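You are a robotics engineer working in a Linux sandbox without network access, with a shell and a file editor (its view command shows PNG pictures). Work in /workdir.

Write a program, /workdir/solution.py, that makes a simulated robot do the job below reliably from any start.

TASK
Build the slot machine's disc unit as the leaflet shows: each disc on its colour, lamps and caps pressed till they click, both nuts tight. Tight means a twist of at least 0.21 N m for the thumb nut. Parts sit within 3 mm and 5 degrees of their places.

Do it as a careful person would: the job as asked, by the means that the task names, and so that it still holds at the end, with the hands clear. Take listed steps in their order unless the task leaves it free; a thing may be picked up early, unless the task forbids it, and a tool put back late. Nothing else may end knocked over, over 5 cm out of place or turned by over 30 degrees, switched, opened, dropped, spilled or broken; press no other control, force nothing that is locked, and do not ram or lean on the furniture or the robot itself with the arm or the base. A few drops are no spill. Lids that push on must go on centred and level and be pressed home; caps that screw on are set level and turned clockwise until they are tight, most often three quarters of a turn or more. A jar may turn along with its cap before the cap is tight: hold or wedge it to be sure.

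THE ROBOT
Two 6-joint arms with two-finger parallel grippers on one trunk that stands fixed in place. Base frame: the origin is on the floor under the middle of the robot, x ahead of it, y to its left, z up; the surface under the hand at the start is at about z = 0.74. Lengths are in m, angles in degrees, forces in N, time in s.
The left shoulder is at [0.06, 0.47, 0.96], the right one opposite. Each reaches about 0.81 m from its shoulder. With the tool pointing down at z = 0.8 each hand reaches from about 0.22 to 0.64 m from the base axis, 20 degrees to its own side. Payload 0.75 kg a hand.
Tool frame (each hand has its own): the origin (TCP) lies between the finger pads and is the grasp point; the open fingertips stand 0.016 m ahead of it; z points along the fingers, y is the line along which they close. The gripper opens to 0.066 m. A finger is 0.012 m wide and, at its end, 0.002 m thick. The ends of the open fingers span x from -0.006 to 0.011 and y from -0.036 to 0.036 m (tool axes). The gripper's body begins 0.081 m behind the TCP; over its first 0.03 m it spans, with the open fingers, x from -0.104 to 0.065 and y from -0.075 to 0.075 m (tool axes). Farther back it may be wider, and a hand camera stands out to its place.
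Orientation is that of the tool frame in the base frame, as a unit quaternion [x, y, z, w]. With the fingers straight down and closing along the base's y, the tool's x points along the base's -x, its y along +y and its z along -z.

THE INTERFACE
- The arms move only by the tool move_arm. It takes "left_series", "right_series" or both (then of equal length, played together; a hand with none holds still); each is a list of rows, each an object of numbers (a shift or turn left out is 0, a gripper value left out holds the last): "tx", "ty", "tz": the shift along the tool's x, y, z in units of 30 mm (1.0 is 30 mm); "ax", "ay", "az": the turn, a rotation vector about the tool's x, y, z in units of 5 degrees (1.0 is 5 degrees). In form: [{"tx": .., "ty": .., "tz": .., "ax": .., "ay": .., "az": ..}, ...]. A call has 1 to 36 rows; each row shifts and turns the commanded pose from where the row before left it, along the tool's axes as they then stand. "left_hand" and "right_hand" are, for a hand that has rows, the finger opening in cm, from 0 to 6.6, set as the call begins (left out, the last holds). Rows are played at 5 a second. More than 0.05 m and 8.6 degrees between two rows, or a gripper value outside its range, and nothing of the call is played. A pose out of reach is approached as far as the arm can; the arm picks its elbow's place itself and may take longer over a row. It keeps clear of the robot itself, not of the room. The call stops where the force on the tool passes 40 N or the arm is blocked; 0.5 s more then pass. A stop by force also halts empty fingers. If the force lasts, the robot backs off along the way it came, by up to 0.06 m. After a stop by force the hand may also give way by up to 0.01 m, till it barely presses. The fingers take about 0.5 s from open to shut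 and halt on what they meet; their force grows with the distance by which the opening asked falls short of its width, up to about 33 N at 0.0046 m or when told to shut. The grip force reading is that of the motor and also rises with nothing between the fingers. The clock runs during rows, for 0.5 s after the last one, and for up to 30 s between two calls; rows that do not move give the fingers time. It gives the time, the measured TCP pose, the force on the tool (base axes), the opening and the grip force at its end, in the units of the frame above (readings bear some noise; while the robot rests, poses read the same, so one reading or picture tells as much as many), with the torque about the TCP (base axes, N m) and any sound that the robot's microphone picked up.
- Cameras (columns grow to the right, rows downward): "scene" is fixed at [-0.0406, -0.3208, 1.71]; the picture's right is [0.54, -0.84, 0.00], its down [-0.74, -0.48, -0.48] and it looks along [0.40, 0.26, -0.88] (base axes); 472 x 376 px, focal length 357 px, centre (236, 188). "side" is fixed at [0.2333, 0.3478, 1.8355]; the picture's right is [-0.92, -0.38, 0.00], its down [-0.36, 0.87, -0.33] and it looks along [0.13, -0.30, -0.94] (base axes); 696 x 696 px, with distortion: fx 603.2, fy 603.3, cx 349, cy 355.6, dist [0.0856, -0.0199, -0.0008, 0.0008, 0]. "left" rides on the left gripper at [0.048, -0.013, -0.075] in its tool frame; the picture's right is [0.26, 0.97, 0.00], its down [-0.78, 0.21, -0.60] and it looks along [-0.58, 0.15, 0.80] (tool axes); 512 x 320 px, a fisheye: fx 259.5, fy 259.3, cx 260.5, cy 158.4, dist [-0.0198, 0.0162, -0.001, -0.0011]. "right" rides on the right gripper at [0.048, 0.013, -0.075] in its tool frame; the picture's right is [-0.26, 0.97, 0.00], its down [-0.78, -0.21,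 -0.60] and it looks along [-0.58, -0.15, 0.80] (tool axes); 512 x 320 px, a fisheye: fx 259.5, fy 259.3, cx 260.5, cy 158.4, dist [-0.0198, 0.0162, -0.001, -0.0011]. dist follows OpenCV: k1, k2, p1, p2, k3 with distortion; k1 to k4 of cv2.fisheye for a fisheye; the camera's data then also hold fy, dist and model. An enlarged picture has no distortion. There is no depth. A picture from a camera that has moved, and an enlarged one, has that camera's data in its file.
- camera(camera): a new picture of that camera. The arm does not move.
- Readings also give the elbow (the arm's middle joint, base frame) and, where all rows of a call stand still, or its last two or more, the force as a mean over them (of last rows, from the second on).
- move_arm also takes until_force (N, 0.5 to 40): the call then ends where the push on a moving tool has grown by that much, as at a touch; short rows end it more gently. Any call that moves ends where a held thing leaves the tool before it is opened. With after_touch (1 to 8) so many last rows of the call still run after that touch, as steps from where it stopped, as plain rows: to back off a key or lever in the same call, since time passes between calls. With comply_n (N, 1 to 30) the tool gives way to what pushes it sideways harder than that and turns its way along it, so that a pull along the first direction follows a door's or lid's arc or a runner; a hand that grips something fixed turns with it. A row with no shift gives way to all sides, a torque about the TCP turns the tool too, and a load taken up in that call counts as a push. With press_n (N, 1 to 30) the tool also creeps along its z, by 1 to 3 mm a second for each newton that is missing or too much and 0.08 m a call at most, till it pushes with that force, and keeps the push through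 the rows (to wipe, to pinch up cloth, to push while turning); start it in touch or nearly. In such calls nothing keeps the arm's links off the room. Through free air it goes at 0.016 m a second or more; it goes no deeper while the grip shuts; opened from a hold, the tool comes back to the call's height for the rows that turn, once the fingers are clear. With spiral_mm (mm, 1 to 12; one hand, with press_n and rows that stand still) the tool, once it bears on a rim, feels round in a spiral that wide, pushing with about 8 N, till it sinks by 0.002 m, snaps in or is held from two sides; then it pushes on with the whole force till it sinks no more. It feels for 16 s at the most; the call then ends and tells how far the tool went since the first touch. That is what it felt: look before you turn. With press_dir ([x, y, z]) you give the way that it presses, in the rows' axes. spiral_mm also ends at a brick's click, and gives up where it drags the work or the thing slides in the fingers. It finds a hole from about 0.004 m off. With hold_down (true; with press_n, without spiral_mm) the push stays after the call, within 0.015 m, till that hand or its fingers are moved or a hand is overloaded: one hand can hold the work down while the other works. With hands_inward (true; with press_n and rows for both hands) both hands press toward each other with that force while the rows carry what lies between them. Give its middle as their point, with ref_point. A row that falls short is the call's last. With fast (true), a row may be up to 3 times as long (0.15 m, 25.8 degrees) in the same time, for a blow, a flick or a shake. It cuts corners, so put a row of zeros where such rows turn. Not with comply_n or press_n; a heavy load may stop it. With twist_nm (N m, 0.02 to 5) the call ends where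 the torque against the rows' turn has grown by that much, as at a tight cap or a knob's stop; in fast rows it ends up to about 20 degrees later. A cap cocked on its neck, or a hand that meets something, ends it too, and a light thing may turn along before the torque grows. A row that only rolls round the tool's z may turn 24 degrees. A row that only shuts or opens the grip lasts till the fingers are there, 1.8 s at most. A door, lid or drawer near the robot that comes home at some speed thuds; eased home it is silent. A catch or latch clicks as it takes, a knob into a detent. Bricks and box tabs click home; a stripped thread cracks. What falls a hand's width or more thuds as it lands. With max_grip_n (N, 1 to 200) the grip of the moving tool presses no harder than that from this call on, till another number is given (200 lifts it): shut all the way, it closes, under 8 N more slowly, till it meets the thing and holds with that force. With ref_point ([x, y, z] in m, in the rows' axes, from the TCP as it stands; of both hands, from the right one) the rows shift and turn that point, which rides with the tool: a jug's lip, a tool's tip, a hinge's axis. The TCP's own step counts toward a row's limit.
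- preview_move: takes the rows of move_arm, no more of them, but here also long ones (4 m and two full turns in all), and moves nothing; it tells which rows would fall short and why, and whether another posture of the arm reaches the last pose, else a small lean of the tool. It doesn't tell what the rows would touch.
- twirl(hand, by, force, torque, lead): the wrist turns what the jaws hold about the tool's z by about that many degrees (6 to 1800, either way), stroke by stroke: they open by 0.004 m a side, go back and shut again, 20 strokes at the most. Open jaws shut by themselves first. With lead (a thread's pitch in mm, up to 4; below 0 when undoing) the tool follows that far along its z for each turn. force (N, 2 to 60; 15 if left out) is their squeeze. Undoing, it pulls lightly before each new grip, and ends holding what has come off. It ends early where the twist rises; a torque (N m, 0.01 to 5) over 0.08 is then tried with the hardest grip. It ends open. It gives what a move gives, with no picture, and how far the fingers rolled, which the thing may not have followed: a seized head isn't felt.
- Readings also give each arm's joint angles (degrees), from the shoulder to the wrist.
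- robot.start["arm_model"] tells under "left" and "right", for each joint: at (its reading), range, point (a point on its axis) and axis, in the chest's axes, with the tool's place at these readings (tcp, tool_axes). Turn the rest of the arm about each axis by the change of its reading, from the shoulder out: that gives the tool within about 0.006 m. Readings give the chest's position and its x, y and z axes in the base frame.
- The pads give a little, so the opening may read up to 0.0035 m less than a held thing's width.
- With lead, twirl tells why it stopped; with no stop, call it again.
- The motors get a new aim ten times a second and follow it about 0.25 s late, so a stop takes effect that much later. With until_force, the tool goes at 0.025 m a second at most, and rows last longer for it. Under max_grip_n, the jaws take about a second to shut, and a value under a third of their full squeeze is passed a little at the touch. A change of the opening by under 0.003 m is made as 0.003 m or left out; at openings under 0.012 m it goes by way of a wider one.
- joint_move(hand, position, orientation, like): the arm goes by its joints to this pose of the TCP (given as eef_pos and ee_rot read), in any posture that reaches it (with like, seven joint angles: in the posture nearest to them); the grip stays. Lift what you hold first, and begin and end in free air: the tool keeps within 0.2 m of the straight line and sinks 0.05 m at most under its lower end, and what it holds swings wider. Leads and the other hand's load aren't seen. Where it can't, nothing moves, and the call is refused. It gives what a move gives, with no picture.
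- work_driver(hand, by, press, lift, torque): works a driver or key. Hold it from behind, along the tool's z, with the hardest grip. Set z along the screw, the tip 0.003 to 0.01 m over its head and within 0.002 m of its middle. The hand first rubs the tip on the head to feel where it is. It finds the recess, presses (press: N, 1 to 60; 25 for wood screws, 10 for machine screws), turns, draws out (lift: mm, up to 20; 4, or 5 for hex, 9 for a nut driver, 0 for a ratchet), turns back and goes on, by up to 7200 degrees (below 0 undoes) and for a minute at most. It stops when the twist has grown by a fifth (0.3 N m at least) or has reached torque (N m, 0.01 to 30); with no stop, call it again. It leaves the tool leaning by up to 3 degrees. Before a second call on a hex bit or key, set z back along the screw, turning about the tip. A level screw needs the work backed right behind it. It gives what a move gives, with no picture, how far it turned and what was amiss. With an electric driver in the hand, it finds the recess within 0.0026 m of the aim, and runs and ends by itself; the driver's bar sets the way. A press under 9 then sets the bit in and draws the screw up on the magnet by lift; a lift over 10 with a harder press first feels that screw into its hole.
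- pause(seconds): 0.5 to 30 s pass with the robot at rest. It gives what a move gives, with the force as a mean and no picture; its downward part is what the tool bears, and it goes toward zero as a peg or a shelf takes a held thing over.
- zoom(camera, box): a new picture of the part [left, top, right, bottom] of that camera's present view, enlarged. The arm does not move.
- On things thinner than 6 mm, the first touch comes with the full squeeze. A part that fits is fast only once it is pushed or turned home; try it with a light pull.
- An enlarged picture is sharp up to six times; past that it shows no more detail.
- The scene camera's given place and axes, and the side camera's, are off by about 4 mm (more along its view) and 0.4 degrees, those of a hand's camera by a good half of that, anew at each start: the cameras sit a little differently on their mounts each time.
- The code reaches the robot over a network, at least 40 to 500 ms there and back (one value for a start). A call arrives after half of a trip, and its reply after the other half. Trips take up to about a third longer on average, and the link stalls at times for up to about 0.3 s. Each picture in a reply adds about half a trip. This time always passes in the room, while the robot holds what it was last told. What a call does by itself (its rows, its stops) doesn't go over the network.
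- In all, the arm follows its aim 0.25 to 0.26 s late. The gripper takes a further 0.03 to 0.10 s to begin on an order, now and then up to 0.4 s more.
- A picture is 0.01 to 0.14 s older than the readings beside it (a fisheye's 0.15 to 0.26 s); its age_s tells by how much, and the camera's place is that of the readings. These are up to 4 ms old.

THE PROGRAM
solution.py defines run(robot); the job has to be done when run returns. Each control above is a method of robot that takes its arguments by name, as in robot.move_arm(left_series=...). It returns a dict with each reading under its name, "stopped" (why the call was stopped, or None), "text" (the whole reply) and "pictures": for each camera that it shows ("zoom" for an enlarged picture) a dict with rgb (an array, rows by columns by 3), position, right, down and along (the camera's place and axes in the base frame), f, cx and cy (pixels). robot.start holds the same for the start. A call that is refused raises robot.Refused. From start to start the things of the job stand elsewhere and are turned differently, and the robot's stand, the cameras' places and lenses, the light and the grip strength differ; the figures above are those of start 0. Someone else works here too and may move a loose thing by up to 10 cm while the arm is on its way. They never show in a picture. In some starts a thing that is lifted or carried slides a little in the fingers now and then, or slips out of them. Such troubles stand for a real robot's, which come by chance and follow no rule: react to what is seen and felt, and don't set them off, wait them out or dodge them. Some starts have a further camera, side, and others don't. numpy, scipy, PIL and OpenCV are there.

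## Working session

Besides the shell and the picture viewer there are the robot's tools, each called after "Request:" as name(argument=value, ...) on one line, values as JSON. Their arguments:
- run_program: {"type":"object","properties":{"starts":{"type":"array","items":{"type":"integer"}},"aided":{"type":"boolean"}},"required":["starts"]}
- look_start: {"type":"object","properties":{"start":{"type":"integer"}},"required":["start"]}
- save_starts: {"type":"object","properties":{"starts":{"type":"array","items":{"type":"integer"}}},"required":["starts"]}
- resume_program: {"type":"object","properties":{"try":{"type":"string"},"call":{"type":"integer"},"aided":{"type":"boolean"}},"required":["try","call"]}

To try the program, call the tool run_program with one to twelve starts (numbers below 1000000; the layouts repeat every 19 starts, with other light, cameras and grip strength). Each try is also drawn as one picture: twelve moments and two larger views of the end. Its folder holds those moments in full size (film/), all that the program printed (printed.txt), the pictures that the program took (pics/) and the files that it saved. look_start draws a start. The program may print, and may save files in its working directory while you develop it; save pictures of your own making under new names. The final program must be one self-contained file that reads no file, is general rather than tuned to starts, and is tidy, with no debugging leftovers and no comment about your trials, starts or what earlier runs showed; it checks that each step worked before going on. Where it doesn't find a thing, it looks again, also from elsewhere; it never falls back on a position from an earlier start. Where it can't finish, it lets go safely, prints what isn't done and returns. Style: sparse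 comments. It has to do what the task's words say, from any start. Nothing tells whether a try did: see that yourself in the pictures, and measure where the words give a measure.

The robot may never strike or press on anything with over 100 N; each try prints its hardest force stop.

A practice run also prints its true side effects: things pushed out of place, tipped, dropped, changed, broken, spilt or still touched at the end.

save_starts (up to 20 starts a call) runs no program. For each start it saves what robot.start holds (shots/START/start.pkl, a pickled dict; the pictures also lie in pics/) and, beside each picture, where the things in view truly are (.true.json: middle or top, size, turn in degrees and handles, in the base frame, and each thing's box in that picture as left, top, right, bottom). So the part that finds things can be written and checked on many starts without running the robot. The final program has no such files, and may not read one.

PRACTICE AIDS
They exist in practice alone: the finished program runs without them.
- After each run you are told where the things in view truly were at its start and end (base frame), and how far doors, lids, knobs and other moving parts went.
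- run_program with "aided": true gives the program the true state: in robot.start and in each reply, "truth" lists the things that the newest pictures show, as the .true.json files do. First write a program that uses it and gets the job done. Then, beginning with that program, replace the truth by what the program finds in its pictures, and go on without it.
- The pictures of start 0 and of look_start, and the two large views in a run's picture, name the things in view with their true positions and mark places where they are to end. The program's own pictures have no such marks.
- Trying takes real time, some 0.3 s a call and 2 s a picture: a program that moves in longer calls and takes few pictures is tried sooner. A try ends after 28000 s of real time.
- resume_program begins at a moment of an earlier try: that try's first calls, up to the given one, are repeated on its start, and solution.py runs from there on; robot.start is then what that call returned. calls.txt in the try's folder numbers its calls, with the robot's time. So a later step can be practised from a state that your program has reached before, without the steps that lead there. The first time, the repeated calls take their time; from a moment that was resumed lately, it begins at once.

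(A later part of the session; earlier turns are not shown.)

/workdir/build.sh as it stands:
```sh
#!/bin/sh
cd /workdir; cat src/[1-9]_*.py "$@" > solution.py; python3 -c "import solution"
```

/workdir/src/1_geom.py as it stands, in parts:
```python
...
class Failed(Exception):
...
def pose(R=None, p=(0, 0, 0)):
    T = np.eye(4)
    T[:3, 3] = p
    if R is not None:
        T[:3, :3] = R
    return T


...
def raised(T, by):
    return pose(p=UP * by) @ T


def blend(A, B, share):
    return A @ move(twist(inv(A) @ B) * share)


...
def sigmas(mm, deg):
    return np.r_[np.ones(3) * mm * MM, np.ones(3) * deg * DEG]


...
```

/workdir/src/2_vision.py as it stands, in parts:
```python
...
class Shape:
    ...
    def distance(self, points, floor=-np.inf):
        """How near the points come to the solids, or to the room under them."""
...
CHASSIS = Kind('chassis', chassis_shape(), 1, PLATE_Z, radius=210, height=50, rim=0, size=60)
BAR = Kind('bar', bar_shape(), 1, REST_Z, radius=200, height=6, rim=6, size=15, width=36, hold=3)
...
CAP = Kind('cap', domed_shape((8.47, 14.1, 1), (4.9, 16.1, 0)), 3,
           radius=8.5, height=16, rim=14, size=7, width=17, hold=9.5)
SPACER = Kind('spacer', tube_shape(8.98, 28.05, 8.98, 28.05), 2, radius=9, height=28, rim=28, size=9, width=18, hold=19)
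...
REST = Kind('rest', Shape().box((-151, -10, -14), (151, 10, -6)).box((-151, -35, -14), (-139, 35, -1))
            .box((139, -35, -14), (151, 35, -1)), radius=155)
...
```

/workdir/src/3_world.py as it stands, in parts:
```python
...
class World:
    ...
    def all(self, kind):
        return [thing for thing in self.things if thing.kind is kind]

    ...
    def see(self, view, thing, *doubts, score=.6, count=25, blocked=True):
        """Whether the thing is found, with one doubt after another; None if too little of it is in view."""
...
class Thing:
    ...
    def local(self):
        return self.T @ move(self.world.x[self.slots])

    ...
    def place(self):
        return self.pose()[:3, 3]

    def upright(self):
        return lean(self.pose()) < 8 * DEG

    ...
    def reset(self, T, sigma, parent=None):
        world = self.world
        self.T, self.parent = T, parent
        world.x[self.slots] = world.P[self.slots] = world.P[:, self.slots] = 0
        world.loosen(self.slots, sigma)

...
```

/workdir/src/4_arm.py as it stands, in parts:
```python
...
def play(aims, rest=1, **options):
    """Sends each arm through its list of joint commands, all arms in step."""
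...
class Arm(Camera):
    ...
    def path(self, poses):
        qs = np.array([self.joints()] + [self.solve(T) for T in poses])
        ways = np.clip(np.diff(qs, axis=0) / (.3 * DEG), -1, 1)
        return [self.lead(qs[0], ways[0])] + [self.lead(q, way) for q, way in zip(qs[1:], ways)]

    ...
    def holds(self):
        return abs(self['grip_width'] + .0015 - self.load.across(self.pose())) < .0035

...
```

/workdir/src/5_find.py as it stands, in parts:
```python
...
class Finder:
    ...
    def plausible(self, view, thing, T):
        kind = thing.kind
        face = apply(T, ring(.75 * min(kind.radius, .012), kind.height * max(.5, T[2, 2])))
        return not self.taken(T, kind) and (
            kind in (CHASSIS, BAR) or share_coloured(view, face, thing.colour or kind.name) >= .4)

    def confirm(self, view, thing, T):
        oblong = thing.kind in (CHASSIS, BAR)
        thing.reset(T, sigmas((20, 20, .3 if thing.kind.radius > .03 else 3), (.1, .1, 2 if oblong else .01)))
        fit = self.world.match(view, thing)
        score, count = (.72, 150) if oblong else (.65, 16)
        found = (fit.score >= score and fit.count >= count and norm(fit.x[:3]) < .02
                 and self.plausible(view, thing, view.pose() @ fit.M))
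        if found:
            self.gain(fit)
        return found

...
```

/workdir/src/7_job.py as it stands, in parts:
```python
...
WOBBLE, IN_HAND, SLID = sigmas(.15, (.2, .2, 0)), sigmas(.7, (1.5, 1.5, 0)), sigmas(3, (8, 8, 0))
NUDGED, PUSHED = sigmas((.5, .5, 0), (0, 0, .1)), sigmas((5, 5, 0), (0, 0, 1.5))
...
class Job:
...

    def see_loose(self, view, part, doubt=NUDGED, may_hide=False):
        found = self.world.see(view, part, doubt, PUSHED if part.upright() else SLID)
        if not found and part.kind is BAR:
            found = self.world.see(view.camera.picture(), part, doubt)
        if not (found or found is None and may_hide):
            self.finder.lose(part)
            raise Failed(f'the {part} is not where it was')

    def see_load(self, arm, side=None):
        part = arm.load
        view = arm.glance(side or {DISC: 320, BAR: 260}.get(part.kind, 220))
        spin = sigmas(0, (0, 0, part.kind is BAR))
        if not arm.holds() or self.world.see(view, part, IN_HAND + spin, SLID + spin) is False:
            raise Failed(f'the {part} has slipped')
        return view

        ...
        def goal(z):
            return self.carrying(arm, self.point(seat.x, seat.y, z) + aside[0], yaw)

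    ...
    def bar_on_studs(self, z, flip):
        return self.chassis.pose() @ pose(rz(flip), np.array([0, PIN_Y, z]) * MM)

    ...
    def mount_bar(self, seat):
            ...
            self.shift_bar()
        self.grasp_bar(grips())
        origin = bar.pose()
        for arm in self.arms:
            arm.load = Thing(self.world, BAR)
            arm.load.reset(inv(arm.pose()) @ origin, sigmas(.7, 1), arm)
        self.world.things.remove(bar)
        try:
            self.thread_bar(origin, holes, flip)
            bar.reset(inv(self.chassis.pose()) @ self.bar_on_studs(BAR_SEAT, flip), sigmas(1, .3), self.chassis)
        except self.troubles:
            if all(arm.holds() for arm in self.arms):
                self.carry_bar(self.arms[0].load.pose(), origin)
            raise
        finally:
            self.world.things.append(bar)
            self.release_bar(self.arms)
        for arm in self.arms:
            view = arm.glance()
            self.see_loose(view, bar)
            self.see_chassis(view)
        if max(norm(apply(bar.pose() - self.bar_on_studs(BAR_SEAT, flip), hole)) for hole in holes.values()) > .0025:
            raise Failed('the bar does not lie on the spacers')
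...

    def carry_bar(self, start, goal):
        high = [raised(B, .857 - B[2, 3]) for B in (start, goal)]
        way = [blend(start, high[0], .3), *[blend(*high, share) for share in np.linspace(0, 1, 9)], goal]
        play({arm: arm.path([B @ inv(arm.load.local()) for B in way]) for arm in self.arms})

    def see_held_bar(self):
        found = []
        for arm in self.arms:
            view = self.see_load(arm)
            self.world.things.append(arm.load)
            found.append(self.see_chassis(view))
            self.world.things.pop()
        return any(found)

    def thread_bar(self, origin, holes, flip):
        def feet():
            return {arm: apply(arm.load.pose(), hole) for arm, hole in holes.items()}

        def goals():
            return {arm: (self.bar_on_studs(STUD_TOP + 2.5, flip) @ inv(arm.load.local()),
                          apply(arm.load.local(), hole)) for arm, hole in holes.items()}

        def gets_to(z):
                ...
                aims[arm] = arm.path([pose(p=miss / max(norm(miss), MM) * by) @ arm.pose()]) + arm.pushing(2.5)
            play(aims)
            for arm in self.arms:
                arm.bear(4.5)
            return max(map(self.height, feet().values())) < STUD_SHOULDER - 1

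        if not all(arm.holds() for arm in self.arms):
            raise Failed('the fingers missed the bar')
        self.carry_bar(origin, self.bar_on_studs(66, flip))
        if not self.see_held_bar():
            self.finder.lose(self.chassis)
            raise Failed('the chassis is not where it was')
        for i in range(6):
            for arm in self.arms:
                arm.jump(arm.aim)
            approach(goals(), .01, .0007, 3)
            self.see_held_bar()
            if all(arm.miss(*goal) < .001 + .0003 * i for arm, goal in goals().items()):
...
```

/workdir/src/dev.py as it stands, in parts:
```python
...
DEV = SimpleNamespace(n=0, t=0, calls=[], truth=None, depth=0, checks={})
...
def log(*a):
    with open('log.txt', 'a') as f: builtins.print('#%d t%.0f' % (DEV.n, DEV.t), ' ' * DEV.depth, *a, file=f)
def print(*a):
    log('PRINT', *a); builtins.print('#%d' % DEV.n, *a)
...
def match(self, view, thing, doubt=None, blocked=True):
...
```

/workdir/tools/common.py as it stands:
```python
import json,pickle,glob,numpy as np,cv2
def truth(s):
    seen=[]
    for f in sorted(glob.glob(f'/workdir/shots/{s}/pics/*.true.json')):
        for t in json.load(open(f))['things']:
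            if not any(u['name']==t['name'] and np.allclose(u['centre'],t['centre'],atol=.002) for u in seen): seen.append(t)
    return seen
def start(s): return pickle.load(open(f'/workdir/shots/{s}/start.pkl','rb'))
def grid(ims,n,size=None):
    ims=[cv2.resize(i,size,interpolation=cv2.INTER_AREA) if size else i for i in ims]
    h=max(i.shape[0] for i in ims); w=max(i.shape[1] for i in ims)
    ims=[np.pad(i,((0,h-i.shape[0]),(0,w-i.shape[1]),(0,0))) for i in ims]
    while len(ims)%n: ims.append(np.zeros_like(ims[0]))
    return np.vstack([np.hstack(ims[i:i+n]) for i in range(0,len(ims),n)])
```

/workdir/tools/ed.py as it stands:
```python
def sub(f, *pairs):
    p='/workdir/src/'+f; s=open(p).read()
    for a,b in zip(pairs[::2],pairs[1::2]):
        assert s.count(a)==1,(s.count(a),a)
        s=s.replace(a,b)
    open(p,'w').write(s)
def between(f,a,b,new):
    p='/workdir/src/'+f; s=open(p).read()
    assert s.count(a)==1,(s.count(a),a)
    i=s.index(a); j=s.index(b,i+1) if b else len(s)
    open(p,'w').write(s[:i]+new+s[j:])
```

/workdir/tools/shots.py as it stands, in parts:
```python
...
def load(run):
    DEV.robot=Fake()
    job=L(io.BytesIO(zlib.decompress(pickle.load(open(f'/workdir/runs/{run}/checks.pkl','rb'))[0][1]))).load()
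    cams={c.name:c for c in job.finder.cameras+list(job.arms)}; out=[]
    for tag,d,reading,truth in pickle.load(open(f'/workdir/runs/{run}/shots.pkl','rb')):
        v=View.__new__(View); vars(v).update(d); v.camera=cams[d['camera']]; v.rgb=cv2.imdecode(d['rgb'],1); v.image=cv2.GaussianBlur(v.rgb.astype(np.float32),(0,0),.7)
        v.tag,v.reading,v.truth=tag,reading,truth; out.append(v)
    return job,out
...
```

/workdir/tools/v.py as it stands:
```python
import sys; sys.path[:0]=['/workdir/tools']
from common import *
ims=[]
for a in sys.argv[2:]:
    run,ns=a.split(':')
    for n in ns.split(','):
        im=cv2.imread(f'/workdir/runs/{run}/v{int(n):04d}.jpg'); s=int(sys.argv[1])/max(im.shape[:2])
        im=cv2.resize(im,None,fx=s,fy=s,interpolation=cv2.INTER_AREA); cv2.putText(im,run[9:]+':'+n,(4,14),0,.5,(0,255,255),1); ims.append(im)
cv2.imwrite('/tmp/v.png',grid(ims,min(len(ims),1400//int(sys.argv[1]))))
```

View /tmp/v.png

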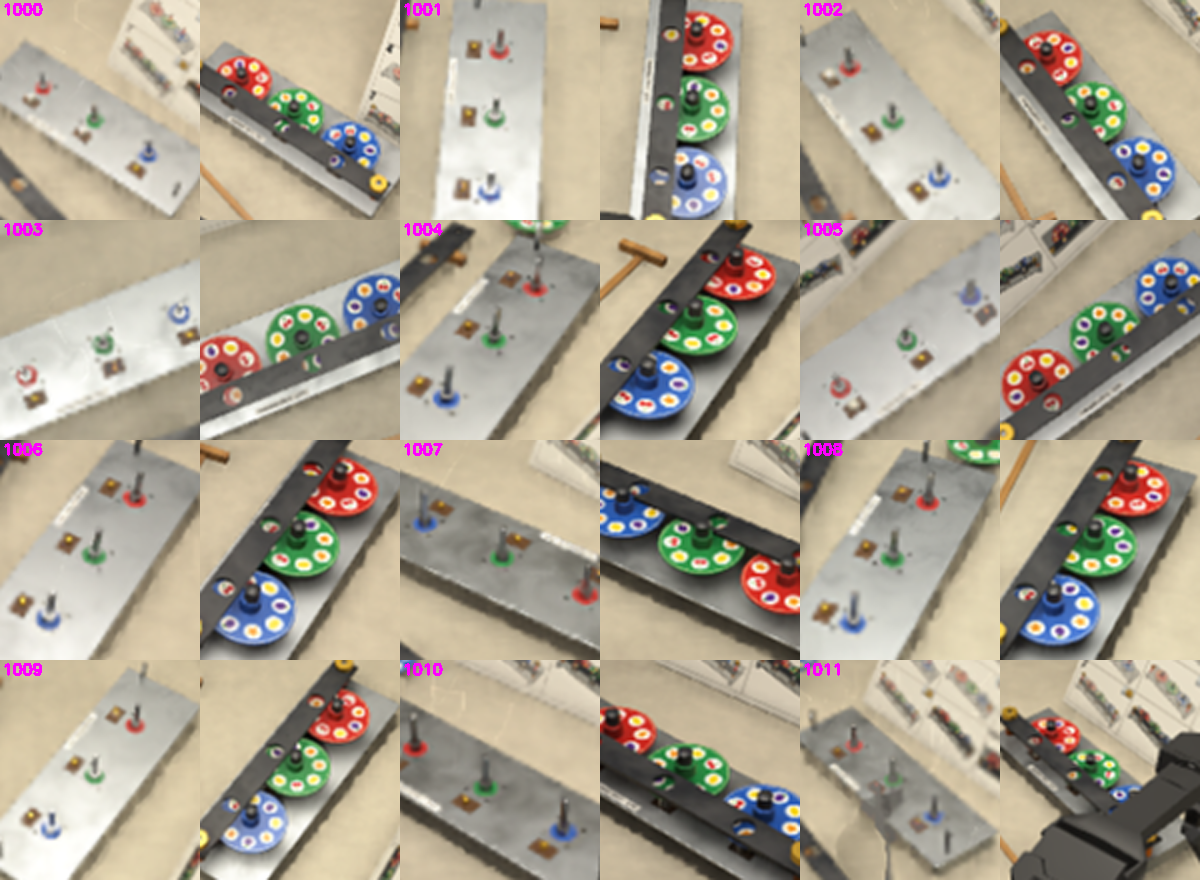

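```bash
cd /workdir && python3 - <<'EOF'
import re,glob,collections,numpy as np
D=collections.defaultdict(list)
for f in glob.glob('/workdir/runs/033_*/log.txt')+glob.glob('/workdir/runs/031_*/log.txt'):
    cur=None; last=None
    for l in open(f):
        m=re.search(r'>(survey|pick|thread|set_down|see_seated|mount|grasp_bar)',l)
        if m: cur=m[1]
        m=re.search(r'#(\d+).*fit (?:\w+ )?(cap|lamp|spacer|nut|bar|disc) ([\d.]+) n(\d+)',l)
        if m and cur in('pick','thread','see_seated','grasp_bar') and (m[1],m[2])!=last and not (m[2] in('disc','bar') and cur in('thread','see_seated')):
            last=m[1],m[2]; D[m[2],cur].append((float(m[3]),f.split('/')[3][9:]+':'+m[1]))
for k,v in sorted(D.items()):
    v.sort(); s=[a for a,_ in v]; print(k,len(v),np.rint(np.percentile(s,[2,10,50])*100).astype(int),*['%.2f@%s'%a for a in v if .35<a[0]<.7][:5])
EOF
python3 tools/v.py 400 033_start1006:329
```

```text
('bar', 'grasp_bar') 93 [87 90 97]
('cap', 'pick') 160 [83 89 95]
('cap', 'see_seated') 94 [83 89 95]
('cap', 'thread') 139 [81 87 93]
('disc', 'pick') 150 [29 84 91] 0.38@266:310
('lamp', 'pick') 153 [83 89 95]
('lamp', 'see_seated') 83 [80 88 94]
('lamp', 'thread') 127 [76 82 92]
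('nut', 'pick') 142 [62 79 96] 0.52@268:716 0.59@265:904 0.60@265:896 0.62@266:1136
('nut', 'see_seated') 353 [77 84 92]
('nut', 'thread') 73 [79 84 91]
('spacer', 'pick') 129 [96 97 98]
('spacer', 'see_seated') 38 [89 93 97]
('spacer', 'thread') 77 [92 95 98]
```

View /tmp/v.png

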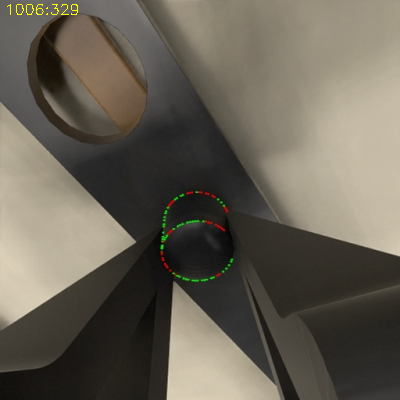

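```bash
cd /workdir && python3 - <<'EOF'
import re,glob
for f in sorted(glob.glob('/workdir/runs/03[013]_*/log.txt')+glob.glob('/workdir/runs/02[47]_*/log.txt')):
    on=False; out=[]
    for l in open(f):
        m=re.search(r'>set_down \w+ \[.* ([\d.]+) ?\]',l)
        if m: on=float(m[1])>755; out+=['|']*bool(on and out)
        if '>pick' in l and on and out: out.append('pick')
        if '>close_on' in l: on=False
        m=re.search(r'fit cap ([\d.]+) n(\d+)',l)
        if m and on: out.append(m[1][-3:])
    s=re.sub(r'(\| pick ?|\| ?)+$','',re.sub(r'(\| (pick )?)+\|','|',' '.join(out)))
    if s: print(f.split('/')[3],s[:110])
EOF
```

```text
024_start0 .84 .72 pick .94 .91 
024_start1 .89 .85 pick .94 .96 
024_start18 .88 .74 pick .88 .88 
024_start2 .88 .75 pick .90 .95 
024_start3 .95 .73 pick .96 .88
024_start5 .94 .96 pick .98 .97 
027_start210 .92 .71 pick .97 .96 
027_start212 .95 .75 pick .94 .82
027_start216 .84 .72 pick .82 .73 
027_start217 .76 .84 pick .74 .83 
027_start218 .83 .74 pick .94 .88 
027_start220 .96 .75 pick .94 .83 
027_start225 .93 .64 pick .76 .79 
030_start254 .83 .78 pick .93 .80 | .95 .90 pick .93 .91 | .92 .97 pick .96 .95 
030_start256 .85 .64 pick .83 .93 | .96 .98 .00 .61 .96 pick .64 .89 | .93 .84 pick .84 .91 
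030_start258 .91 .78 pick .98 .88 | .98 .97 .98 .53 .97 pick .95 .96 
030_start259 .96 .86 
030_start260 .95 .94 .83 .64 .79 .67 .80 .89 .76 
031_start263 .89 .70 pick .93 .90 
031_start265 .83 .72 pick .93 .88 
031_start266 .77 .78 pick .93 .88 
031_start267 .94 .83 pick .92 .94 | .92 .81 pick .79 .84 
031_start268 .95 .75 pick .94 .92 | .96 .88 pick .94 .94 
033_start1004 .90 .68 pick .83 .89 
033_start1006 .90 .59 .60 | .81 .70 pick .91 .88 
033_start1007 .82 .77 pick .00 .88 
033_start1008 .88 .80 pick .96 .98 
033_start1009 .89 .68 pick .91 .93 
033_start1010 .97 .85 pick .97 .92
```

```bash
cd /workdir && python3 - <<'EOF'
import sys; sys.path.insert(0,'tools')
from ed import *
sub('7_job.py',"""    def see_loose(self, view, part, doubt=NUDGED, may_hide=False):
        found = self.world.see(view, part, doubt, PUSHED if part.upright() else SLID)
""",'''    def least_score(self, part):
        """A black cap shows only faintly against the black bar."""
        return .45 if part.kind is CAP and self.bar.distance(part.place()[None]) < .03 else .6

    def see_loose(self, view, part, doubt=NUDGED, may_hide=False):
        found = self.world.see(view, part, doubt, PUSHED if part.upright() else SLID, score=self.least_score(part))
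''',
"""        if not arm.holds() or self.world.see(view, part, IN_HAND + spin, SLID + spin) is False:
""","""        doubts = IN_HAND + spin, SLID + spin
        if not arm.holds() or self.world.see(view, part, *doubts, score=self.least_score(part)) is False:
""")
import re,glob
n=0
for f in sorted(glob.glob('/workdir/runs/0*/log.txt')):
    s=open(f).read(); n+='>carry_bar' in s
    ctx=''; k=0
    for l in s.splitlines():
        m=re.search(r'#(\d+) t(\d+) +>(close_on|carry_bar|regrip)(.*)',l)
        if m: ctx=m; k+=1
        if 'left the tool' in l and 'x_drop' not in f: print(f.split('/')[3],'grip no',k,ctx and ctx[0].split()[0:1]+ctx[0].split()[2:6],l.split()[0],re.search(r'row \d+',l) and re.search(r'row \d+',l)[0])
print(n,'runs carried the bar')
EOF
```

```text
010_start9 grip no 0  #253 row 22
021_start10 grip no 4 ['#183', '>close_on', 'left', 'red', 'disc'] #187 row 5
021_start4 grip no 30 ['#639', '>close_on', 'left', 'nut', '15'] #643 row 16
021_start4 grip no 32 ['#655', '>close_on', 'left', 'nut', '15'] #659 row 9
024_start12 grip no 29 ['#645', '>close_on', 'left', 'nut', '20'] #649 row 15
024_start18 grip no 56 ['#989', '>close_on', 'right', 'nut', '20'] #993 None
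027_start216 grip no 54 ['#920', '>close_on', 'right', 'nut', '20'] #924 row 16
027_start218 grip no 16 ['#613', '>close_on', 'right', 'nut'] #617 row 8
027_start218 grip no 32 ['#768', '>close_on', 'left', 'nut', '20'] #772 row 18
027_start219 grip no 5 ['#206', '>close_on', 'left', 'green', 'disc'] #210 row 9
030_start260 grip no 32 ['#1699', '>close_on', 'left', 'nut'] #1749 row 15
031_start259 grip no 21 ['#688', '>close_on', 'left', 'nut'] #691 row 4
031_start262 grip no 54 ['#997', '>close_on', 'right', 'nut', '20'] #1001 row 19
031_start265 grip no 40 ['#1135', '>close_on', 'left', 'nut', '20'] #1140 None
033_start1000 grip no 32 ['#626', '>close_on', 'right', 'nut'] #629 row 4
033_start1001 grip no 30 ['#652', '>close_on', 'left', 'nut', '20'] #656 row 17
033_start1004 grip no 31 ['#712', '>close_on', 'left', 'nut', '20'] #716 row 18
033_start1011 grip no 30 ['#645', '>close_on', 'left', 'nut', '20'] #649 row 17
48 runs carried the bar
```

```bash
cd /workdir && python3 - <<'EOF'
import sys; sys.path.insert(0,'tools')
from ed import *
sub('7_job.py',"""            if all(arm.holds() for arm in self.arms):
                self.carry_bar(self.arms[0].load.pose(), origin)
            raise
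""","""            self.carry_bar(origin)
            raise
""",
"self.thread_bar(origin, holes, flip)","self.thread_bar(holes, flip)",
"def thread_bar(self, origin, holes, flip):","def thread_bar(self, holes, flip):",
"""        self.carry_bar(origin, self.bar_on_studs(66, flip))
""","""        if not self.carry_bar(self.bar_on_studs(66, flip)):
            raise Failed('the bar did not get to the studs')
""")
between('7_job.py',"    def carry_bar(self, start, goal):","    def see_held_bar",'''    def carry_bar(self, goal):
        arms = [arm for arm in self.arms if arm.holds()]
        if not arms:
            return False
        here = arms[0].load.pose()
        top = .857 if norm((here - goal)[:2, 3]) > .02 else max(here[2, 3], goal[2, 3])
        high = [raised(B, top - B[2, 3]) for B in (here, goal)]
        way = [blend(here, high[0], .3), *[blend(*high, share) for share in np.linspace(0, 1, 9)], goal]
        return play({arm: arm.path([B @ inv(arm.load.local()) for B in way]) for arm in arms})

''')
between('5_find.py',"    def confirm(self, view, thing, T):","        if found:",'''    def confirm(self, view, thing, T):
        oblong = thing.kind in (CHASSIS, BAR)
        doubt = sigmas((20, 20, .3 if thing.kind.radius > .03 else 3), (.1, .1, 2 if oblong else .01))
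        strayed = thing.kind is BAR and self.world.all(REST)
        thing.reset(T, sigmas(20, (10, 3, 2)) if strayed else doubt)
        fit = self.world.match(view, thing)
        score, count = (.72, 150) if oblong else (.65, 16)
        found = (fit.score >= score and fit.count >= count and (strayed or norm(fit.x[:3]) < .02)
                 and self.plausible(view, thing, view.pose() @ fit.M))
''')
EOF
cat > /tmp/o.py <<'EOF'
MOST_CALLS = 700
_init = Job.__init__
def init(self, robot):
    _init(self, robot); self.seats = [s for s in self.seats if s.kind in (SPACER, BAR)]
Job.__init__ = init
_carry = Job.carry_bar
def carry(self, goal):
    if getattr(DEV, 'dropped', 0): return _carry(self, goal)
    DEV.dropped = 1
    rng = np.random.default_rng(int(abs(self.world.robot.start['left_eef_pos'][0]) * 1e4))
    here = self.arms[0].load.pose(); share = max(0, rng.uniform(-.3, .7)); who = [self.arms, self.arms, self.arms[:1], self.arms[1:]][rng.integers(4)]
    high = [raised(B, .857 - B[2, 3]) for B in (here, goal)]
    play({arm: arm.path([B @ inv(arm.load.local()) for B in (blend(here, high[0], .3), high[0], blend(*high, share))]) for arm in self.arms})
    for w in (4.6, 0): play({arm: [] for arm in who}, 5, **{arm.name + '_hand': w for arm in who})
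    print('DROP at %.2f' % share, [a.name for a in who])
    return False
Job.carry_bar = carry
EOF
./build.sh src/dev.py /tmp/o.py
```

```text
(no output)
```

Request:
run_program(starts=[290,291,292,293,294,295], aided=true)

```text
start 290: the program ran to its end; ended at 387 s after 255 calls; force stops 0; side effects: none; picture: runs/034_start290/film.png
truly, at the start (base frame, m): disc chassis middle [0.414, 0.052, 0.781], turned -100.0 degrees; fruit disc middle [0.36, 0.477, 0.755], turned -115.0 degrees; fruit disc middle [0.459, 0.383, 0.755], turned -73.0 degrees; fruit disc middle [0.65, 0.367, 0.755], turned -138.0 degrees; window bar middle [0.258, 0.042, 0.757], turned -107.0 degrees; spacer middle [0.416, -0.246, 0.758], turned -89.0 degrees; spacer middle [0.418, -0.35, 0.758], turned -89.0 degrees; lamp middle [0.516, -0.244, 0.753], turned -89.0 degrees; hub cap middle [0.466, -0.245, 0.752], turned -89.0 degrees; lamp middle [0.517, -0.296, 0.753], turned -89.0 degrees; hub cap middle [0.467, -0.297, 0.752], turned -89.0 degrees; lamp middle [0.518, -0.348, 0.753], turned -89.0 degrees; hub cap middle [0.468, -0.349, 0.752], turned -89.0 degrees; thumb nut middle [0.366, -0.247, 0.751], turned -89.0 degrees; thumb nut middle [0.368, -0.351, 0.751], turned -89.0 degrees; wooden rest middle [0.258, 0.042, 0.747], turned -107.0 degrees
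truly, at the end (base frame, m): disc chassis middle [0.414, 0.052, 0.781], turned -100.0 degrees; fruit disc middle [0.36, 0.477, 0.755], turned -115.0 degrees; fruit disc middle [0.459, 0.383, 0.755], turned -73.0 degrees; fruit disc middle [0.65, 0.367, 0.755], turned -138.0 degrees; window bar middle [0.383, 0.057, 0.804], turned -99.0 degrees; spacer middle [0.353, -0.125, 0.787], turned -85.0 degrees; spacer middle [0.414, 0.24, 0.787], turned -5.0 degrees; lamp middle [0.516, -0.244, 0.753], turned -89.0 degrees; hub cap middle [0.466, -0.245, 0.752], turned -89.0 degrees; lamp middle [0.517, -0.296, 0.753], turned -89.0 degrees; hub cap middle [0.467, -0.297, 0.752], turned -89.0 degrees; lamp middle [0.518, -0.348, 0.753], turned -89.0 degrees; hub cap middle [0.468, -0.349, 0.752], turned -89.0 degrees; thumb nut middle [0.366, -0.247, 0.751], turned -89.0 degrees; thumb nut middle [0.368, -0.351, 0.751], turned -89.0 degrees; parts tray middle [0.442, -0.298, 0.746], turned -89.0 degrees
#173 DROP at 0.46 ['right']
#179 Trouble: the bar did not get to the studs
#255 The disc unit is built.

start 291: the program ran to its end; ended at 269 s after 206 calls; force stops 0; side effects: none; picture: runs/034_start291/film.png
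truly, at the start (base frame, m): disc chassis middle [0.472, -0.058, 0.781], turned -83.0 degrees; fruit disc middle [0.248, 0.373, 0.755], turned -151.0 degrees; fruit disc middle [0.267, 0.222, 0.755], turned -55.0 degrees; fruit disc middle [0.545, 0.363, 0.755], turned -132.0 degrees; window bar middle [0.311, -0.106, 0.757], turned -77.0 degrees; spacer middle [0.5, -0.361, 0.758], turned -90.0 degrees; spacer middle [0.5, -0.465, 0.758], turned -90.0 degrees; lamp middle [0.6, -0.362, 0.753], turned -90.0 degrees; hub cap middle [0.55, -0.361, 0.752], turned -90.0 degrees; lamp middle [0.6, -0.414, 0.753], turned -90.0 degrees; hub cap middle [0.55, -0.413, 0.752], turned -90.0 degrees; lamp middle [0.6, -0.466, 0.753], turned -90.0 degrees; hub cap middle [0.55, -0.465, 0.752], turned -90.0 degrees; thumb nut middle [0.45, -0.361, 0.751], turned -90.0 degrees; thumb nut middle [0.45, -0.465, 0.751], turned -90.0 degrees; wooden rest middle [0.311, -0.106, 0.747], turned -77.0 degrees
truly, at the end (base frame, m): disc chassis middle [0.472, -0.058, 0.781], turned -83.0 degrees; fruit disc middle [0.248, 0.373, 0.755], turned -151.0 degrees; fruit disc middle [0.267, 0.222, 0.755], turned -55.0 degrees; fruit disc middle [0.545, 0.363, 0.755], turned -132.0 degrees; window bar middle [0.441, -0.061, 0.804], turned -84.0 degrees; spacer middle [0.42, 0.122, 0.787], turned -92.0 degrees; spacer middle [0.463, -0.245, 0.787], turned -61.0 degrees; lamp middle [0.6, -0.362, 0.753], turned -90.0 degrees; hub cap middle [0.55, -0.361, 0.752], turned -90.0 degrees; lamp middle [0.6, -0.414, 0.753], turned -90.0 degrees; hub cap middle [0.55, -0.413, 0.752], turned -90.0 degrees; lamp middle [0.6, -0.466, 0.753], turned -90.0 degrees; hub cap middle [0.55, -0.465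, 0.752], turned -90.0 degrees; thumb nut middle [0.45, -0.361, 0.751], turned -90.0 degrees; thumb nut middle [0.45, -0.465, 0.751], turned -90.0 degrees; parts tray middle [0.525, -0.413, 0.746], turned -90.0 degrees
#151 DROP at 0.08 ['left']
#157 Trouble: the bar did not get to the studs
#206 The disc unit is built.

start 292: the program ran to its end; ended at 349 s after 213 calls; force stops 0; side effects: none; picture: runs/034_start292/film.png
truly, at the start (base frame, m): disc chassis middle [0.493, 0.049, 0.781], turned -98.0 degrees; fruit disc middle [0.54, 0.521, 0.755], turned 116.0 degrees; fruit disc middle [0.457, 0.363, 0.755], turned -58.0 degrees; fruit disc middle [0.668, 0.346, 0.755], turned -28.0 degrees; window bar middle [0.287, 0.039, 0.757], turned -101.0 degrees; spacer middle [0.389, -0.282, 0.758], turned -103.0 degrees; spacer middle [0.366, -0.383, 0.758], turned -103.0 degrees; lamp middle [0.486, -0.304, 0.753], turned -103.0 degrees; hub cap middle [0.438, -0.293, 0.752], turned -103.0 degrees; lamp middle [0.475, -0.354, 0.753], turned -103.0 degrees; hub cap middle [0.426, -0.344, 0.752], turned -103.0 degrees; lamp middle [0.464, -0.405, 0.753], turned -103.0 degrees; hub cap middle [0.415, -0.394, 0.752], turned -103.0 degrees; thumb nut middle [0.34, -0.271, 0.751], turned -103.0 degrees; thumb nut middle [0.317, -0.373, 0.751], turned -103.0 degrees; wooden rest middle [0.287, 0.039, 0.747], turned -101.0 degrees
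truly, at the end (base frame, m): disc chassis middle [0.493, 0.049, 0.781], turned -98.0 degrees; fruit disc middle [0.54, 0.521, 0.755], turned 116.0 degrees; fruit disc middle [0.457, 0.363, 0.755], turned -58.0 degrees; fruit disc middle [0.668, 0.346, 0.755], turned -28.0 degrees; window bar middle [0.462, 0.054, 0.804], turned -98.0 degrees; spacer middle [0.438, -0.13, 0.787], turned -98.0 degrees; spacer middle [0.488, 0.237, 0.787], turned -13.0 degrees; lamp middle [0.486, -0.304, 0.753], turned -103.0 degrees; hub cap middle [0.438, -0.293, 0.752], turned -103.0 degrees; lamp middle [0.475, -0.354, 0.753], turned -103.0 degrees; hub cap middle [0.426, -0.344, 0.752], turned -103.0 degrees; lamp middle [0.464, -0.405, 0.753], turned -103.0 degrees; hub cap middle [0.415, -0.394, 0.752], turned -103.0 degrees; thumb nut middle [0.34, -0.271, 0.751], turned -103.0 degrees; thumb nut middle [0.317, -0.372, 0.751], turned -103.0 degrees; parts tray middle [0.402, -0.338, 0.746], turned -103.0 degrees
#56 Trouble: the spacer is not where it was
#159 DROP at 0.00 ['left', 'right']
#164 Trouble: the bar did not get to the studs
#213 The disc unit is built.

start 293: the program ran to its end; ended at 301 s after 245 calls; force stops 0; side effects: none; picture: runs/034_start293/film.png
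truly, at the start (base frame, m): disc chassis middle [0.531, 0.072, 0.781], turned 73.0 degrees; fruit disc middle [0.515, 0.448, 0.755], turned -95.0 degrees; fruit disc middle [0.391, 0.338, 0.755], turned -78.0 degrees; fruit disc middle [0.661, 0.381, 0.755], turned 119.0 degrees; window bar middle [0.365, 0.049, 0.757], turned -100.0 degrees; spacer middle [0.372, -0.248, 0.758], turned -109.0 degrees; spacer middle [0.338, -0.347, 0.758], turned -109.0 degrees; lamp middle [0.467, -0.281, 0.753], turned -109.0 degrees; hub cap middle [0.42, -0.265, 0.752], turned -109.0 degrees; lamp middle [0.45, -0.33, 0.753], turned -109.0 degrees; hub cap middle [0.403, -0.314, 0.752], turned -109.0 degrees; lamp middle [0.433, -0.379, 0.753], turned -109.0 degrees; hub cap middle [0.386, -0.363, 0.752], turned -109.0 degrees; thumb nut middle [0.325, -0.232, 0.751], turned -109.0 degrees; thumb nut middle [0.291, -0.33, 0.751], turned -109.0 degrees; wooden rest middle [0.365, 0.049, 0.747], turned -100.0 degrees
truly, at the end (base frame, m): disc chassis middle [0.531, 0.072, 0.781], turned 73.0 degrees; fruit disc middle [0.515, 0.448, 0.755], turned -95.0 degrees; fruit disc middle [0.391, 0.338, 0.755], turned -78.0 degrees; fruit disc middle [0.661, 0.381, 0.755], turned 119.0 degrees; window bar middle [0.56, 0.063, 0.804], turned -107.0 degrees; spacer middle [0.506, -0.114, 0.787], turned -167.0 degrees; spacer middle [0.616, 0.239, 0.787], turned -42.0 degrees; lamp middle [0.467, -0.281, 0.753], turned -109.0 degrees; hub cap middle [0.42, -0.265, 0.752], turned -109.0 degrees; lamp middle [0.45, -0.33, 0.753], turned -109.0 degrees; hub cap middle [0.403, -0.314, 0.752], turned -109.0 degrees; lamp middle [0.433, -0.379, 0.753], turned -109.0 degrees; hub cap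 middle [0.386, -0.363, 0.752], turned -109.0 degrees; thumb nut middle [0.325, -0.232, 0.751], turned -109.0 degrees; thumb nut middle [0.291, -0.33, 0.751], turned -109.0 degrees; parts tray middle [0.379, -0.306, 0.746], turned -109.0 degrees
#169 DROP at 0.53 ['right']
#175 Trouble: the bar did not get to the studs
#245 The disc unit is built.

start 294: the program ran to its end; ended at 341 s after 235 calls; force stops 0; side effects: none; picture: runs/034_start294/film.png
truly, at the start (base frame, m): disc chassis middle [0.474, 0.023, 0.781], turned -98.0 degrees; fruit disc middle [0.3, 0.458, 0.755], turned 107.0 degrees; fruit disc middle [0.374, 0.312, 0.755], turned 93.0 degrees; fruit disc middle [0.615, 0.343, 0.755], turned -134.0 degrees; window bar middle [0.298, 0.037, 0.757], turned -96.0 degrees; spacer middle [0.441, -0.28, 0.758], turned -93.0 degrees; spacer middle [0.435, -0.384, 0.758], turned -93.0 degrees; lamp middle [0.541, -0.286, 0.753], turned -93.0 degrees; hub cap middle [0.491, -0.283, 0.752], turned -93.0 degrees; lamp middle [0.538, -0.338, 0.753], turned -93.0 degrees; hub cap middle [0.488, -0.335, 0.752], turned -93.0 degrees; lamp middle [0.535, -0.39, 0.753], turned -93.0 degrees; hub cap middle [0.485, -0.387, 0.752], turned -93.0 degrees; thumb nut middle [0.391, -0.278, 0.751], turned -93.0 degrees; thumb nut middle [0.385, -0.381, 0.751], turned -93.0 degrees; wooden rest middle [0.298, 0.037, 0.747], turned -96.0 degrees
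truly, at the end (base frame, m): disc chassis middle [0.474, 0.023, 0.781], turned -98.0 degrees; fruit disc middle [0.3, 0.458, 0.755], turned 107.0 degrees; fruit disc middle [0.374, 0.312, 0.755], turned 93.0 degrees; fruit disc middle [0.615, 0.343, 0.755], turned -134.0 degrees; window bar middle [0.443, 0.028, 0.804], turned -98.0 degrees; spacer middle [0.468, 0.211, 0.787], turned -8.0 degrees; spacer middle [0.419, -0.156, 0.787], turned -87.0 degrees; lamp middle [0.541, -0.286, 0.753], turned -93.0 degrees; hub cap middle [0.491, -0.283, 0.752], turned -93.0 degrees; lamp middle [0.538, -0.338, 0.753], turned -93.0 degrees; hub cap middle [0.488, -0.335, 0.752], turned -93.0 degrees; lamp middle [0.535, -0.39, 0.753], turned -93.0 degrees; hub cap middle [0.485, -0.387, 0.752], turned -93.0 degrees; thumb nut middle [0.391, -0.278, 0.751], turned -93.0 degrees; thumb nut middle [0.385, -0.381, 0.751], turned -93.0 degrees; parts tray middle [0.463, -0.334, 0.746], turned -93.0 degrees
#178 DROP at 0.00 ['left', 'right']
#183 Trouble: the bar did not get to the studs
#235 The disc unit is built.

start 295: the program ran to its end; ended at 263 s after 210 calls; force stops 0; side effects: none; picture: runs/034_start295/film.png
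truly, at the start (base frame, m): disc chassis middle [0.413, -0.095, 0.781], turned -96.0 degrees; fruit disc middle [0.338, 0.408, 0.755], turned -156.0 degrees; fruit disc middle [0.354, 0.267, 0.755], turned -92.0 degrees; fruit disc middle [0.611, 0.157, 0.755], turned -110.0 degrees; window bar middle [0.254, -0.072, 0.757], turned -92.0 degrees; spacer middle [0.344, -0.368, 0.758], turned -103.0 degrees; spacer middle [0.32, -0.47, 0.758], turned -103.0 degrees; lamp middle [0.441, -0.391, 0.753], turned -103.0 degrees; hub cap middle [0.393, -0.38, 0.752], turned -103.0 degrees; lamp middle [0.43, -0.442, 0.753], turned -103.0 degrees; hub cap middle [0.381, -0.43, 0.752], turned -103.0 degrees; lamp middle [0.418, -0.492, 0.753], turned -103.0 degrees; hub cap middle [0.369, -0.481, 0.752], turned -103.0 degrees; thumb nut middle [0.295, -0.357, 0.751], turned -103.0 degrees; thumb nut middle [0.272, -0.458, 0.751], turned -103.0 degrees; wooden rest middle [0.254, -0.072, 0.747], turned -92.0 degrees
truly, at the end (base frame, m): disc chassis middle [0.413, -0.095, 0.781], turned -96.0 degrees; fruit disc middle [0.338, 0.408, 0.755], turned -156.0 degrees; fruit disc middle [0.354, 0.267, 0.755], turned -92.0 degrees; fruit disc middle [0.611, 0.157, 0.755], turned -110.0 degrees; window bar middle [0.383, -0.091, 0.804], turned -96.0 degrees; spacer middle [0.402, 0.092, 0.787], turned -7.0 degrees; spacer middle [0.362, -0.276, 0.787], turned -73.0 degrees; lamp middle [0.441, -0.391, 0.753], turned -103.0 degrees; hub cap middle [0.393, -0.38, 0.752], turned -103.0 degrees; lamp middle [0.43, -0.442, 0.753], turned -103.0 degrees; hub cap middle [0.381, -0.43, 0.752], turned -103.0 degrees; lamp middle [0.418, -0.492, 0.753], turned -103.0 degrees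; hub cap middle [0.369, -0.481, 0.752], turned -103.0 degrees; thumb nut middle [0.295, -0.357, 0.751], turned -103.0 degrees; thumb nut middle [0.272, -0.458, 0.751], turned -103.0 degrees; parts tray middle [0.357, -0.425, 0.746], turned -103.0 degrees
#149 DROP at 0.00 ['right']
#155 Trouble: the bar did not get to the studs
#210 The disc unit is built.
```

```bash
cd /workdir; for f in runs/02[4-9]_*/log.txt runs/03[0-3]_*/log.txt; do awk -v f=$f '/>carry_bar/{on=1} /<carry_bar/{on=0} on&&/ODD/{print f, substr($0,1,150)}' $f; done; sed -i 's/share = max(0, rng.uniform(-.3, .7)); who = .*/share = rng.uniform(.15, .6); who = self.arms/' /tmp/o.py; sed -i 's/MOST_CALLS = 700/MOST_CALLS = 450/' /tmp/o.py; ./build.sh src/dev.py /tmp/o.py
```

```text
(no output)
```

Request:
run_program(starts=[296,297,298,301], aided=true)

```text
start 296: the program ran to its end; ended at 297 s after 215 calls; force stops 0; side effects: none; picture: runs/035_start296/film.png
truly, at the start (base frame, m): disc chassis middle [0.498, 0.004, 0.781], turned -95.0 degrees; fruit disc middle [0.316, 0.47, 0.755], turned -97.0 degrees; fruit disc middle [0.285, 0.235, 0.755], turned -59.0 degrees; fruit disc middle [0.539, 0.34, 0.755], turned -20.0 degrees; window bar middle [0.284, -0.049, 0.757], turned -80.0 degrees; spacer middle [0.537, -0.298, 0.758], turned -101.0 degrees; spacer middle [0.517, -0.401, 0.758], turned -101.0 degrees; lamp middle [0.635, -0.317, 0.753], turned -101.0 degrees; hub cap middle [0.586, -0.308, 0.752], turned -101.0 degrees; lamp middle [0.625, -0.368, 0.753], turned -101.0 degrees; hub cap middle [0.576, -0.359, 0.752], turned -101.0 degrees; lamp middle [0.615, -0.419, 0.753], turned -101.0 degrees; hub cap middle [0.566, -0.41, 0.752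], turned -101.0 degrees; thumb nut middle [0.487, -0.289, 0.751], turned -101.0 degrees; thumb nut middle [0.468, -0.391, 0.751], turned -101.0 degrees; parts tray middle [0.551, -0.354, 0.746], turned -101.0 degrees
truly, at the end (base frame, m): disc chassis middle [0.498, 0.004, 0.781], turned -95.0 degrees; fruit disc middle [0.316, 0.47, 0.755], turned -97.0 degrees; fruit disc middle [0.285, 0.235, 0.755], turned -59.0 degrees; fruit disc middle [0.539, 0.34, 0.755], turned -20.0 degrees; window bar middle [0.468, 0.007, 0.804], turned -95.0 degrees; spacer middle [0.451, -0.178, 0.787], turned -82.0 degrees; spacer middle [0.484, 0.191, 0.787], turned -12.0 degrees; lamp middle [0.635, -0.317, 0.753], turned -101.0 degrees; hub cap middle [0.586, -0.308, 0.752], turned -101.0 degrees; lamp middle [0.625, -0.368, 0.753], turned -101.0 degrees; hub cap middle [0.576, -0.359, 0.752], turned -101.0 degrees; lamp middle [0.615, -0.419, 0.753], turned -101.0 degrees; hub cap middle [0.566, -0.41, 0.752], turned -101.0 degrees; thumb nut middle [0.487, -0.289, 0.751], turned -101.0 degrees; thumb nut middle [0.468, -0.391, 0.751], turned -101.0 degrees; parts tray middle [0.551, -0.354, 0.746], turned -101.0 degrees
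#144 DROP at 0.21 ['left', 'right']
#149 Trouble: the bar did not get to the studs
#154 Trouble: the bar is not where it was
#215 The disc unit is built.

start 297: the program ran to its end; ended at 243 s after 180 calls; force stops 0; side effects: none; picture: runs/035_start297/film.png
truly, at the start (base frame, m): disc chassis middle [0.418, -0.034, 0.781], turned -94.0 degrees; fruit disc middle [0.524, 0.477, 0.755], turned 134.0 degrees; fruit disc middle [0.456, 0.339, 0.755], turned -5.0 degrees; fruit disc middle [0.679, 0.269, 0.755], turned -81.0 degrees; window bar middle [0.261, 0.011, 0.757], turned -106.0 degrees; spacer middle [0.275, -0.321, 0.758], turned -103.0 degrees; spacer middle [0.252, -0.422, 0.758], turned -103.0 degrees; lamp middle [0.373, -0.343, 0.753], turned -103.0 degrees; hub cap middle [0.324, -0.332, 0.752], turned -103.0 degrees; lamp middle [0.361, -0.394, 0.753], turned -103.0 degrees; hub cap middle [0.312, -0.383, 0.752], turned -103.0 degrees; lamp middle [0.349, -0.445, 0.753], turned -103.0 degrees; hub cap middle [0.301, -0.433, 0.752], turned -103.0 degrees; thumb nut middle [0.227, -0.309, 0.751], turned -103.0 degrees; thumb nut middle [0.203, -0.411, 0.751], turned -103.0 degrees; wooden rest middle [0.261, 0.011, 0.747], turned -106.0 degrees
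truly, at the end (base frame, m): disc chassis middle [0.418, -0.034, 0.781], turned -94.0 degrees; fruit disc middle [0.524, 0.477, 0.755], turned 134.0 degrees; fruit disc middle [0.456, 0.339, 0.755], turned -5.0 degrees; fruit disc middle [0.679, 0.269, 0.755], turned -81.0 degrees; window bar middle [0.329, -0.007, 0.743], turned -98.0 degrees; spacer middle [0.401, 0.153, 0.787], turned -146.0 degrees; spacer middle [0.373, -0.217, 0.787], turned -76.0 degrees; lamp middle [0.373, -0.343, 0.753], turned -103.0 degrees; hub cap middle [0.324, -0.332, 0.752], turned -103.0 degrees; lamp middle [0.361, -0.394, 0.753], turned -103.0 degrees; hub cap middle [0.312, -0.383, 0.752], turned -103.0 degrees; lamp middle [0.349, -0.445, 0.753], turned -103.0 degrees; hub cap middle [0.301, -0.433, 0.752], turned -103.0 degrees; thumb nut middle [0.227, -0.309, 0.751], turned -103.0 degrees; thumb nut middle [0.203, -0.411, 0.751], turned -103.0 degrees; parts tray middle [0.288, -0.377, 0.746], turned -103.0 degrees
#153 DROP at 0.46 ['left', 'right']
#158 Trouble: the bar did not get to the studs
#163 Trouble: the bar is not where it was
#180 Trouble: there is no grip on the bar
#180 Trouble: there is no grip on the bar
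#180 Trouble: there is no grip on the bar
#180 Trouble: there is no grip on the bar
#180 Trouble: there is no grip on the bar
#180 Not done: the bar at +0 mm along the chassis

start 298: the program ran to its end; ended at 268 s after 186 calls; force stops 0; side effects: none; picture: runs/035_start298/film.png
truly, at the start (base frame, m): disc chassis middle [0.493, -0.036, 0.781], turned -91.0 degrees; fruit disc middle [0.59, 0.46, 0.755], turned -60.0 degrees; fruit disc middle [0.519, 0.298, 0.755], turned -155.0 degrees; fruit disc middle [0.691, 0.246, 0.755], turned -71.0 degrees; window bar middle [0.337, -0.01, 0.757], turned -95.0 degrees; spacer middle [0.331, -0.325, 0.758], turned -101.0 degrees; spacer middle [0.311, -0.427, 0.758], turned -101.0 degrees; lamp middle [0.429, -0.345, 0.753], turned -101.0 degrees; hub cap middle [0.38, -0.335, 0.752], turned -101.0 degrees; lamp middle [0.419, -0.396, 0.753], turned -101.0 degrees; hub cap middle [0.37, -0.386, 0.752], turned -101.0 degrees; lamp middle [0.409, -0.447, 0.753], turned -101.0 degrees; hub cap middle [0.36, -0.437, 0.752], turned -101.0 degrees; thumb nut middle [0.282, -0.315, 0.751], turned -101.0 degrees; thumb nut middle [0.262, -0.417, 0.751], turned -101.0 degrees; wooden rest middle [0.337, -0.01, 0.747], turned -95.0 degrees
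truly, at the end (base frame, m): disc chassis middle [0.493, -0.036, 0.781], turned -91.0 degrees; fruit disc middle [0.59, 0.46, 0.755], turned -60.0 degrees; fruit disc middle [0.519, 0.298, 0.755], turned -155.0 degrees; fruit disc middle [0.691, 0.246, 0.755], turned -71.0 degrees; window bar middle [0.407, -0.02, 0.743], turned -90.0 degrees; spacer middle [0.465, 0.149, 0.787], turned -65.0 degrees; spacer middle [0.459, -0.22, 0.787], turned -80.0 degrees; lamp middle [0.429, -0.345, 0.753], turned -101.0 degrees; hub cap middle [0.38, -0.335, 0.752], turned -101.0 degrees; lamp middle [0.419, -0.396, 0.753], turned -101.0 degrees; hub cap middle [0.37, -0.386, 0.752], turned -101.0 degrees; lamp middle [0.409, -0.447, 0.753], turned -101.0 degrees; hub cap middle [0.36, -0.437, 0.752], turned -101.0 degrees; thumb nut middle [0.282, -0.315, 0.751], turned -101.0 degrees; thumb nut middle [0.262, -0.417, 0.751], turned -101.0 degrees; parts tray middle [0.345, -0.381, 0.746], turned -101.0 degrees
#159 DROP at 0.38 ['left', 'right']
#164 Trouble: the bar did not get to the studs
#169 Trouble: the bar is not where it was
#186 Trouble: there is no grip on the bar
#186 Trouble: there is no grip on the bar
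#186 Trouble: there is no grip on the bar
#186 Trouble: there is no grip on the bar
#186 Trouble: there is no grip on the bar
#186 Not done: the bar at +0 mm along the chassis

start 301: the program ran to its end; ended at 282 s after 181 calls; force stops 0; side effects: none; picture: runs/035_start301/film.png
truly, at the start (base frame, m): disc chassis middle [0.465, 0.082, 0.781], turned -90.0 degrees; fruit disc middle [0.346, 0.513, 0.755], turned -114.0 degrees; fruit disc middle [0.383, 0.371, 0.755], turned -37.0 degrees; fruit disc middle [0.602, 0.443, 0.755], turned 76.0 degrees; window bar middle [0.315, 0.078, 0.757], turned -92.0 degrees; spacer middle [0.41, -0.214, 0.758], turned -109.0 degrees; spacer middle [0.377, -0.313, 0.758], turned -109.0 degrees; lamp middle [0.505, -0.246, 0.753], turned -109.0 degrees; hub cap middle [0.458, -0.23, 0.752], turned -109.0 degrees; lamp middle [0.488, -0.295, 0.753], turned -109.0 degrees; hub cap middle [0.441, -0.28, 0.752], turned -109.0 degrees; lamp middle [0.472, -0.345, 0.753], turned -109.0 degrees; hub cap middle [0.424, -0.329, 0.752], turned -109.0 degrees; thumb nut middle [0.363, -0.198, 0.751], turned -109.0 degrees; thumb nut middle [0.33, -0.297, 0.751], turned -109.0 degrees; wooden rest middle [0.315, 0.078, 0.747], turned -92.0 degrees
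truly, at the end (base frame, m): disc chassis middle [0.465, 0.082, 0.781], turned -90.0 degrees; fruit disc middle [0.346, 0.513, 0.755], turned -114.0 degrees; fruit disc middle [0.383, 0.371, 0.755], turned -37.0 degrees; fruit disc middle [0.602, 0.443, 0.755], turned 76.0 degrees; window bar middle [0.372, 0.083, 0.743], turned -92.0 degrees; spacer middle [0.435, -0.103, 0.787], turned -116.0 degrees; spacer middle [0.433, 0.267, 0.787], turned -41.0 degrees; lamp middle [0.505, -0.246, 0.753], turned -109.0 degrees; hub cap middle [0.458, -0.23, 0.752], turned -109.0 degrees; lamp middle [0.488, -0.295, 0.753], turned -109.0 degrees; hub cap middle [0.441, -0.28, 0.752], turned -109.0 degrees; lamp middle [0.472, -0.345, 0.753], turned -108.0 degrees; hub cap middle [0.425, -0.329, 0.752], turned -109.0 degrees; thumb nut middle [0.363, -0.198, 0.751], turned -109.0 degrees; thumb nut middle [0.33, -0.297, 0.751], turned -109.0 degrees; parts tray middle [0.417, -0.272, 0.746], turned -109.0 degrees
#161 DROP at 0.33 ['left', 'right']
#166 Trouble: the bar did not get to the studs
#171 Trouble: the bar is not where it was
#180 Trouble: there is no grip on the bar
#181 Trouble: there is no grip on the bar
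#181 Trouble: there is no grip on the bar
#181 Trouble: there is no grip on the bar
#181 Trouble: there is no grip on the bar
#181 Not done: the bar at +0 mm along the chassis
```

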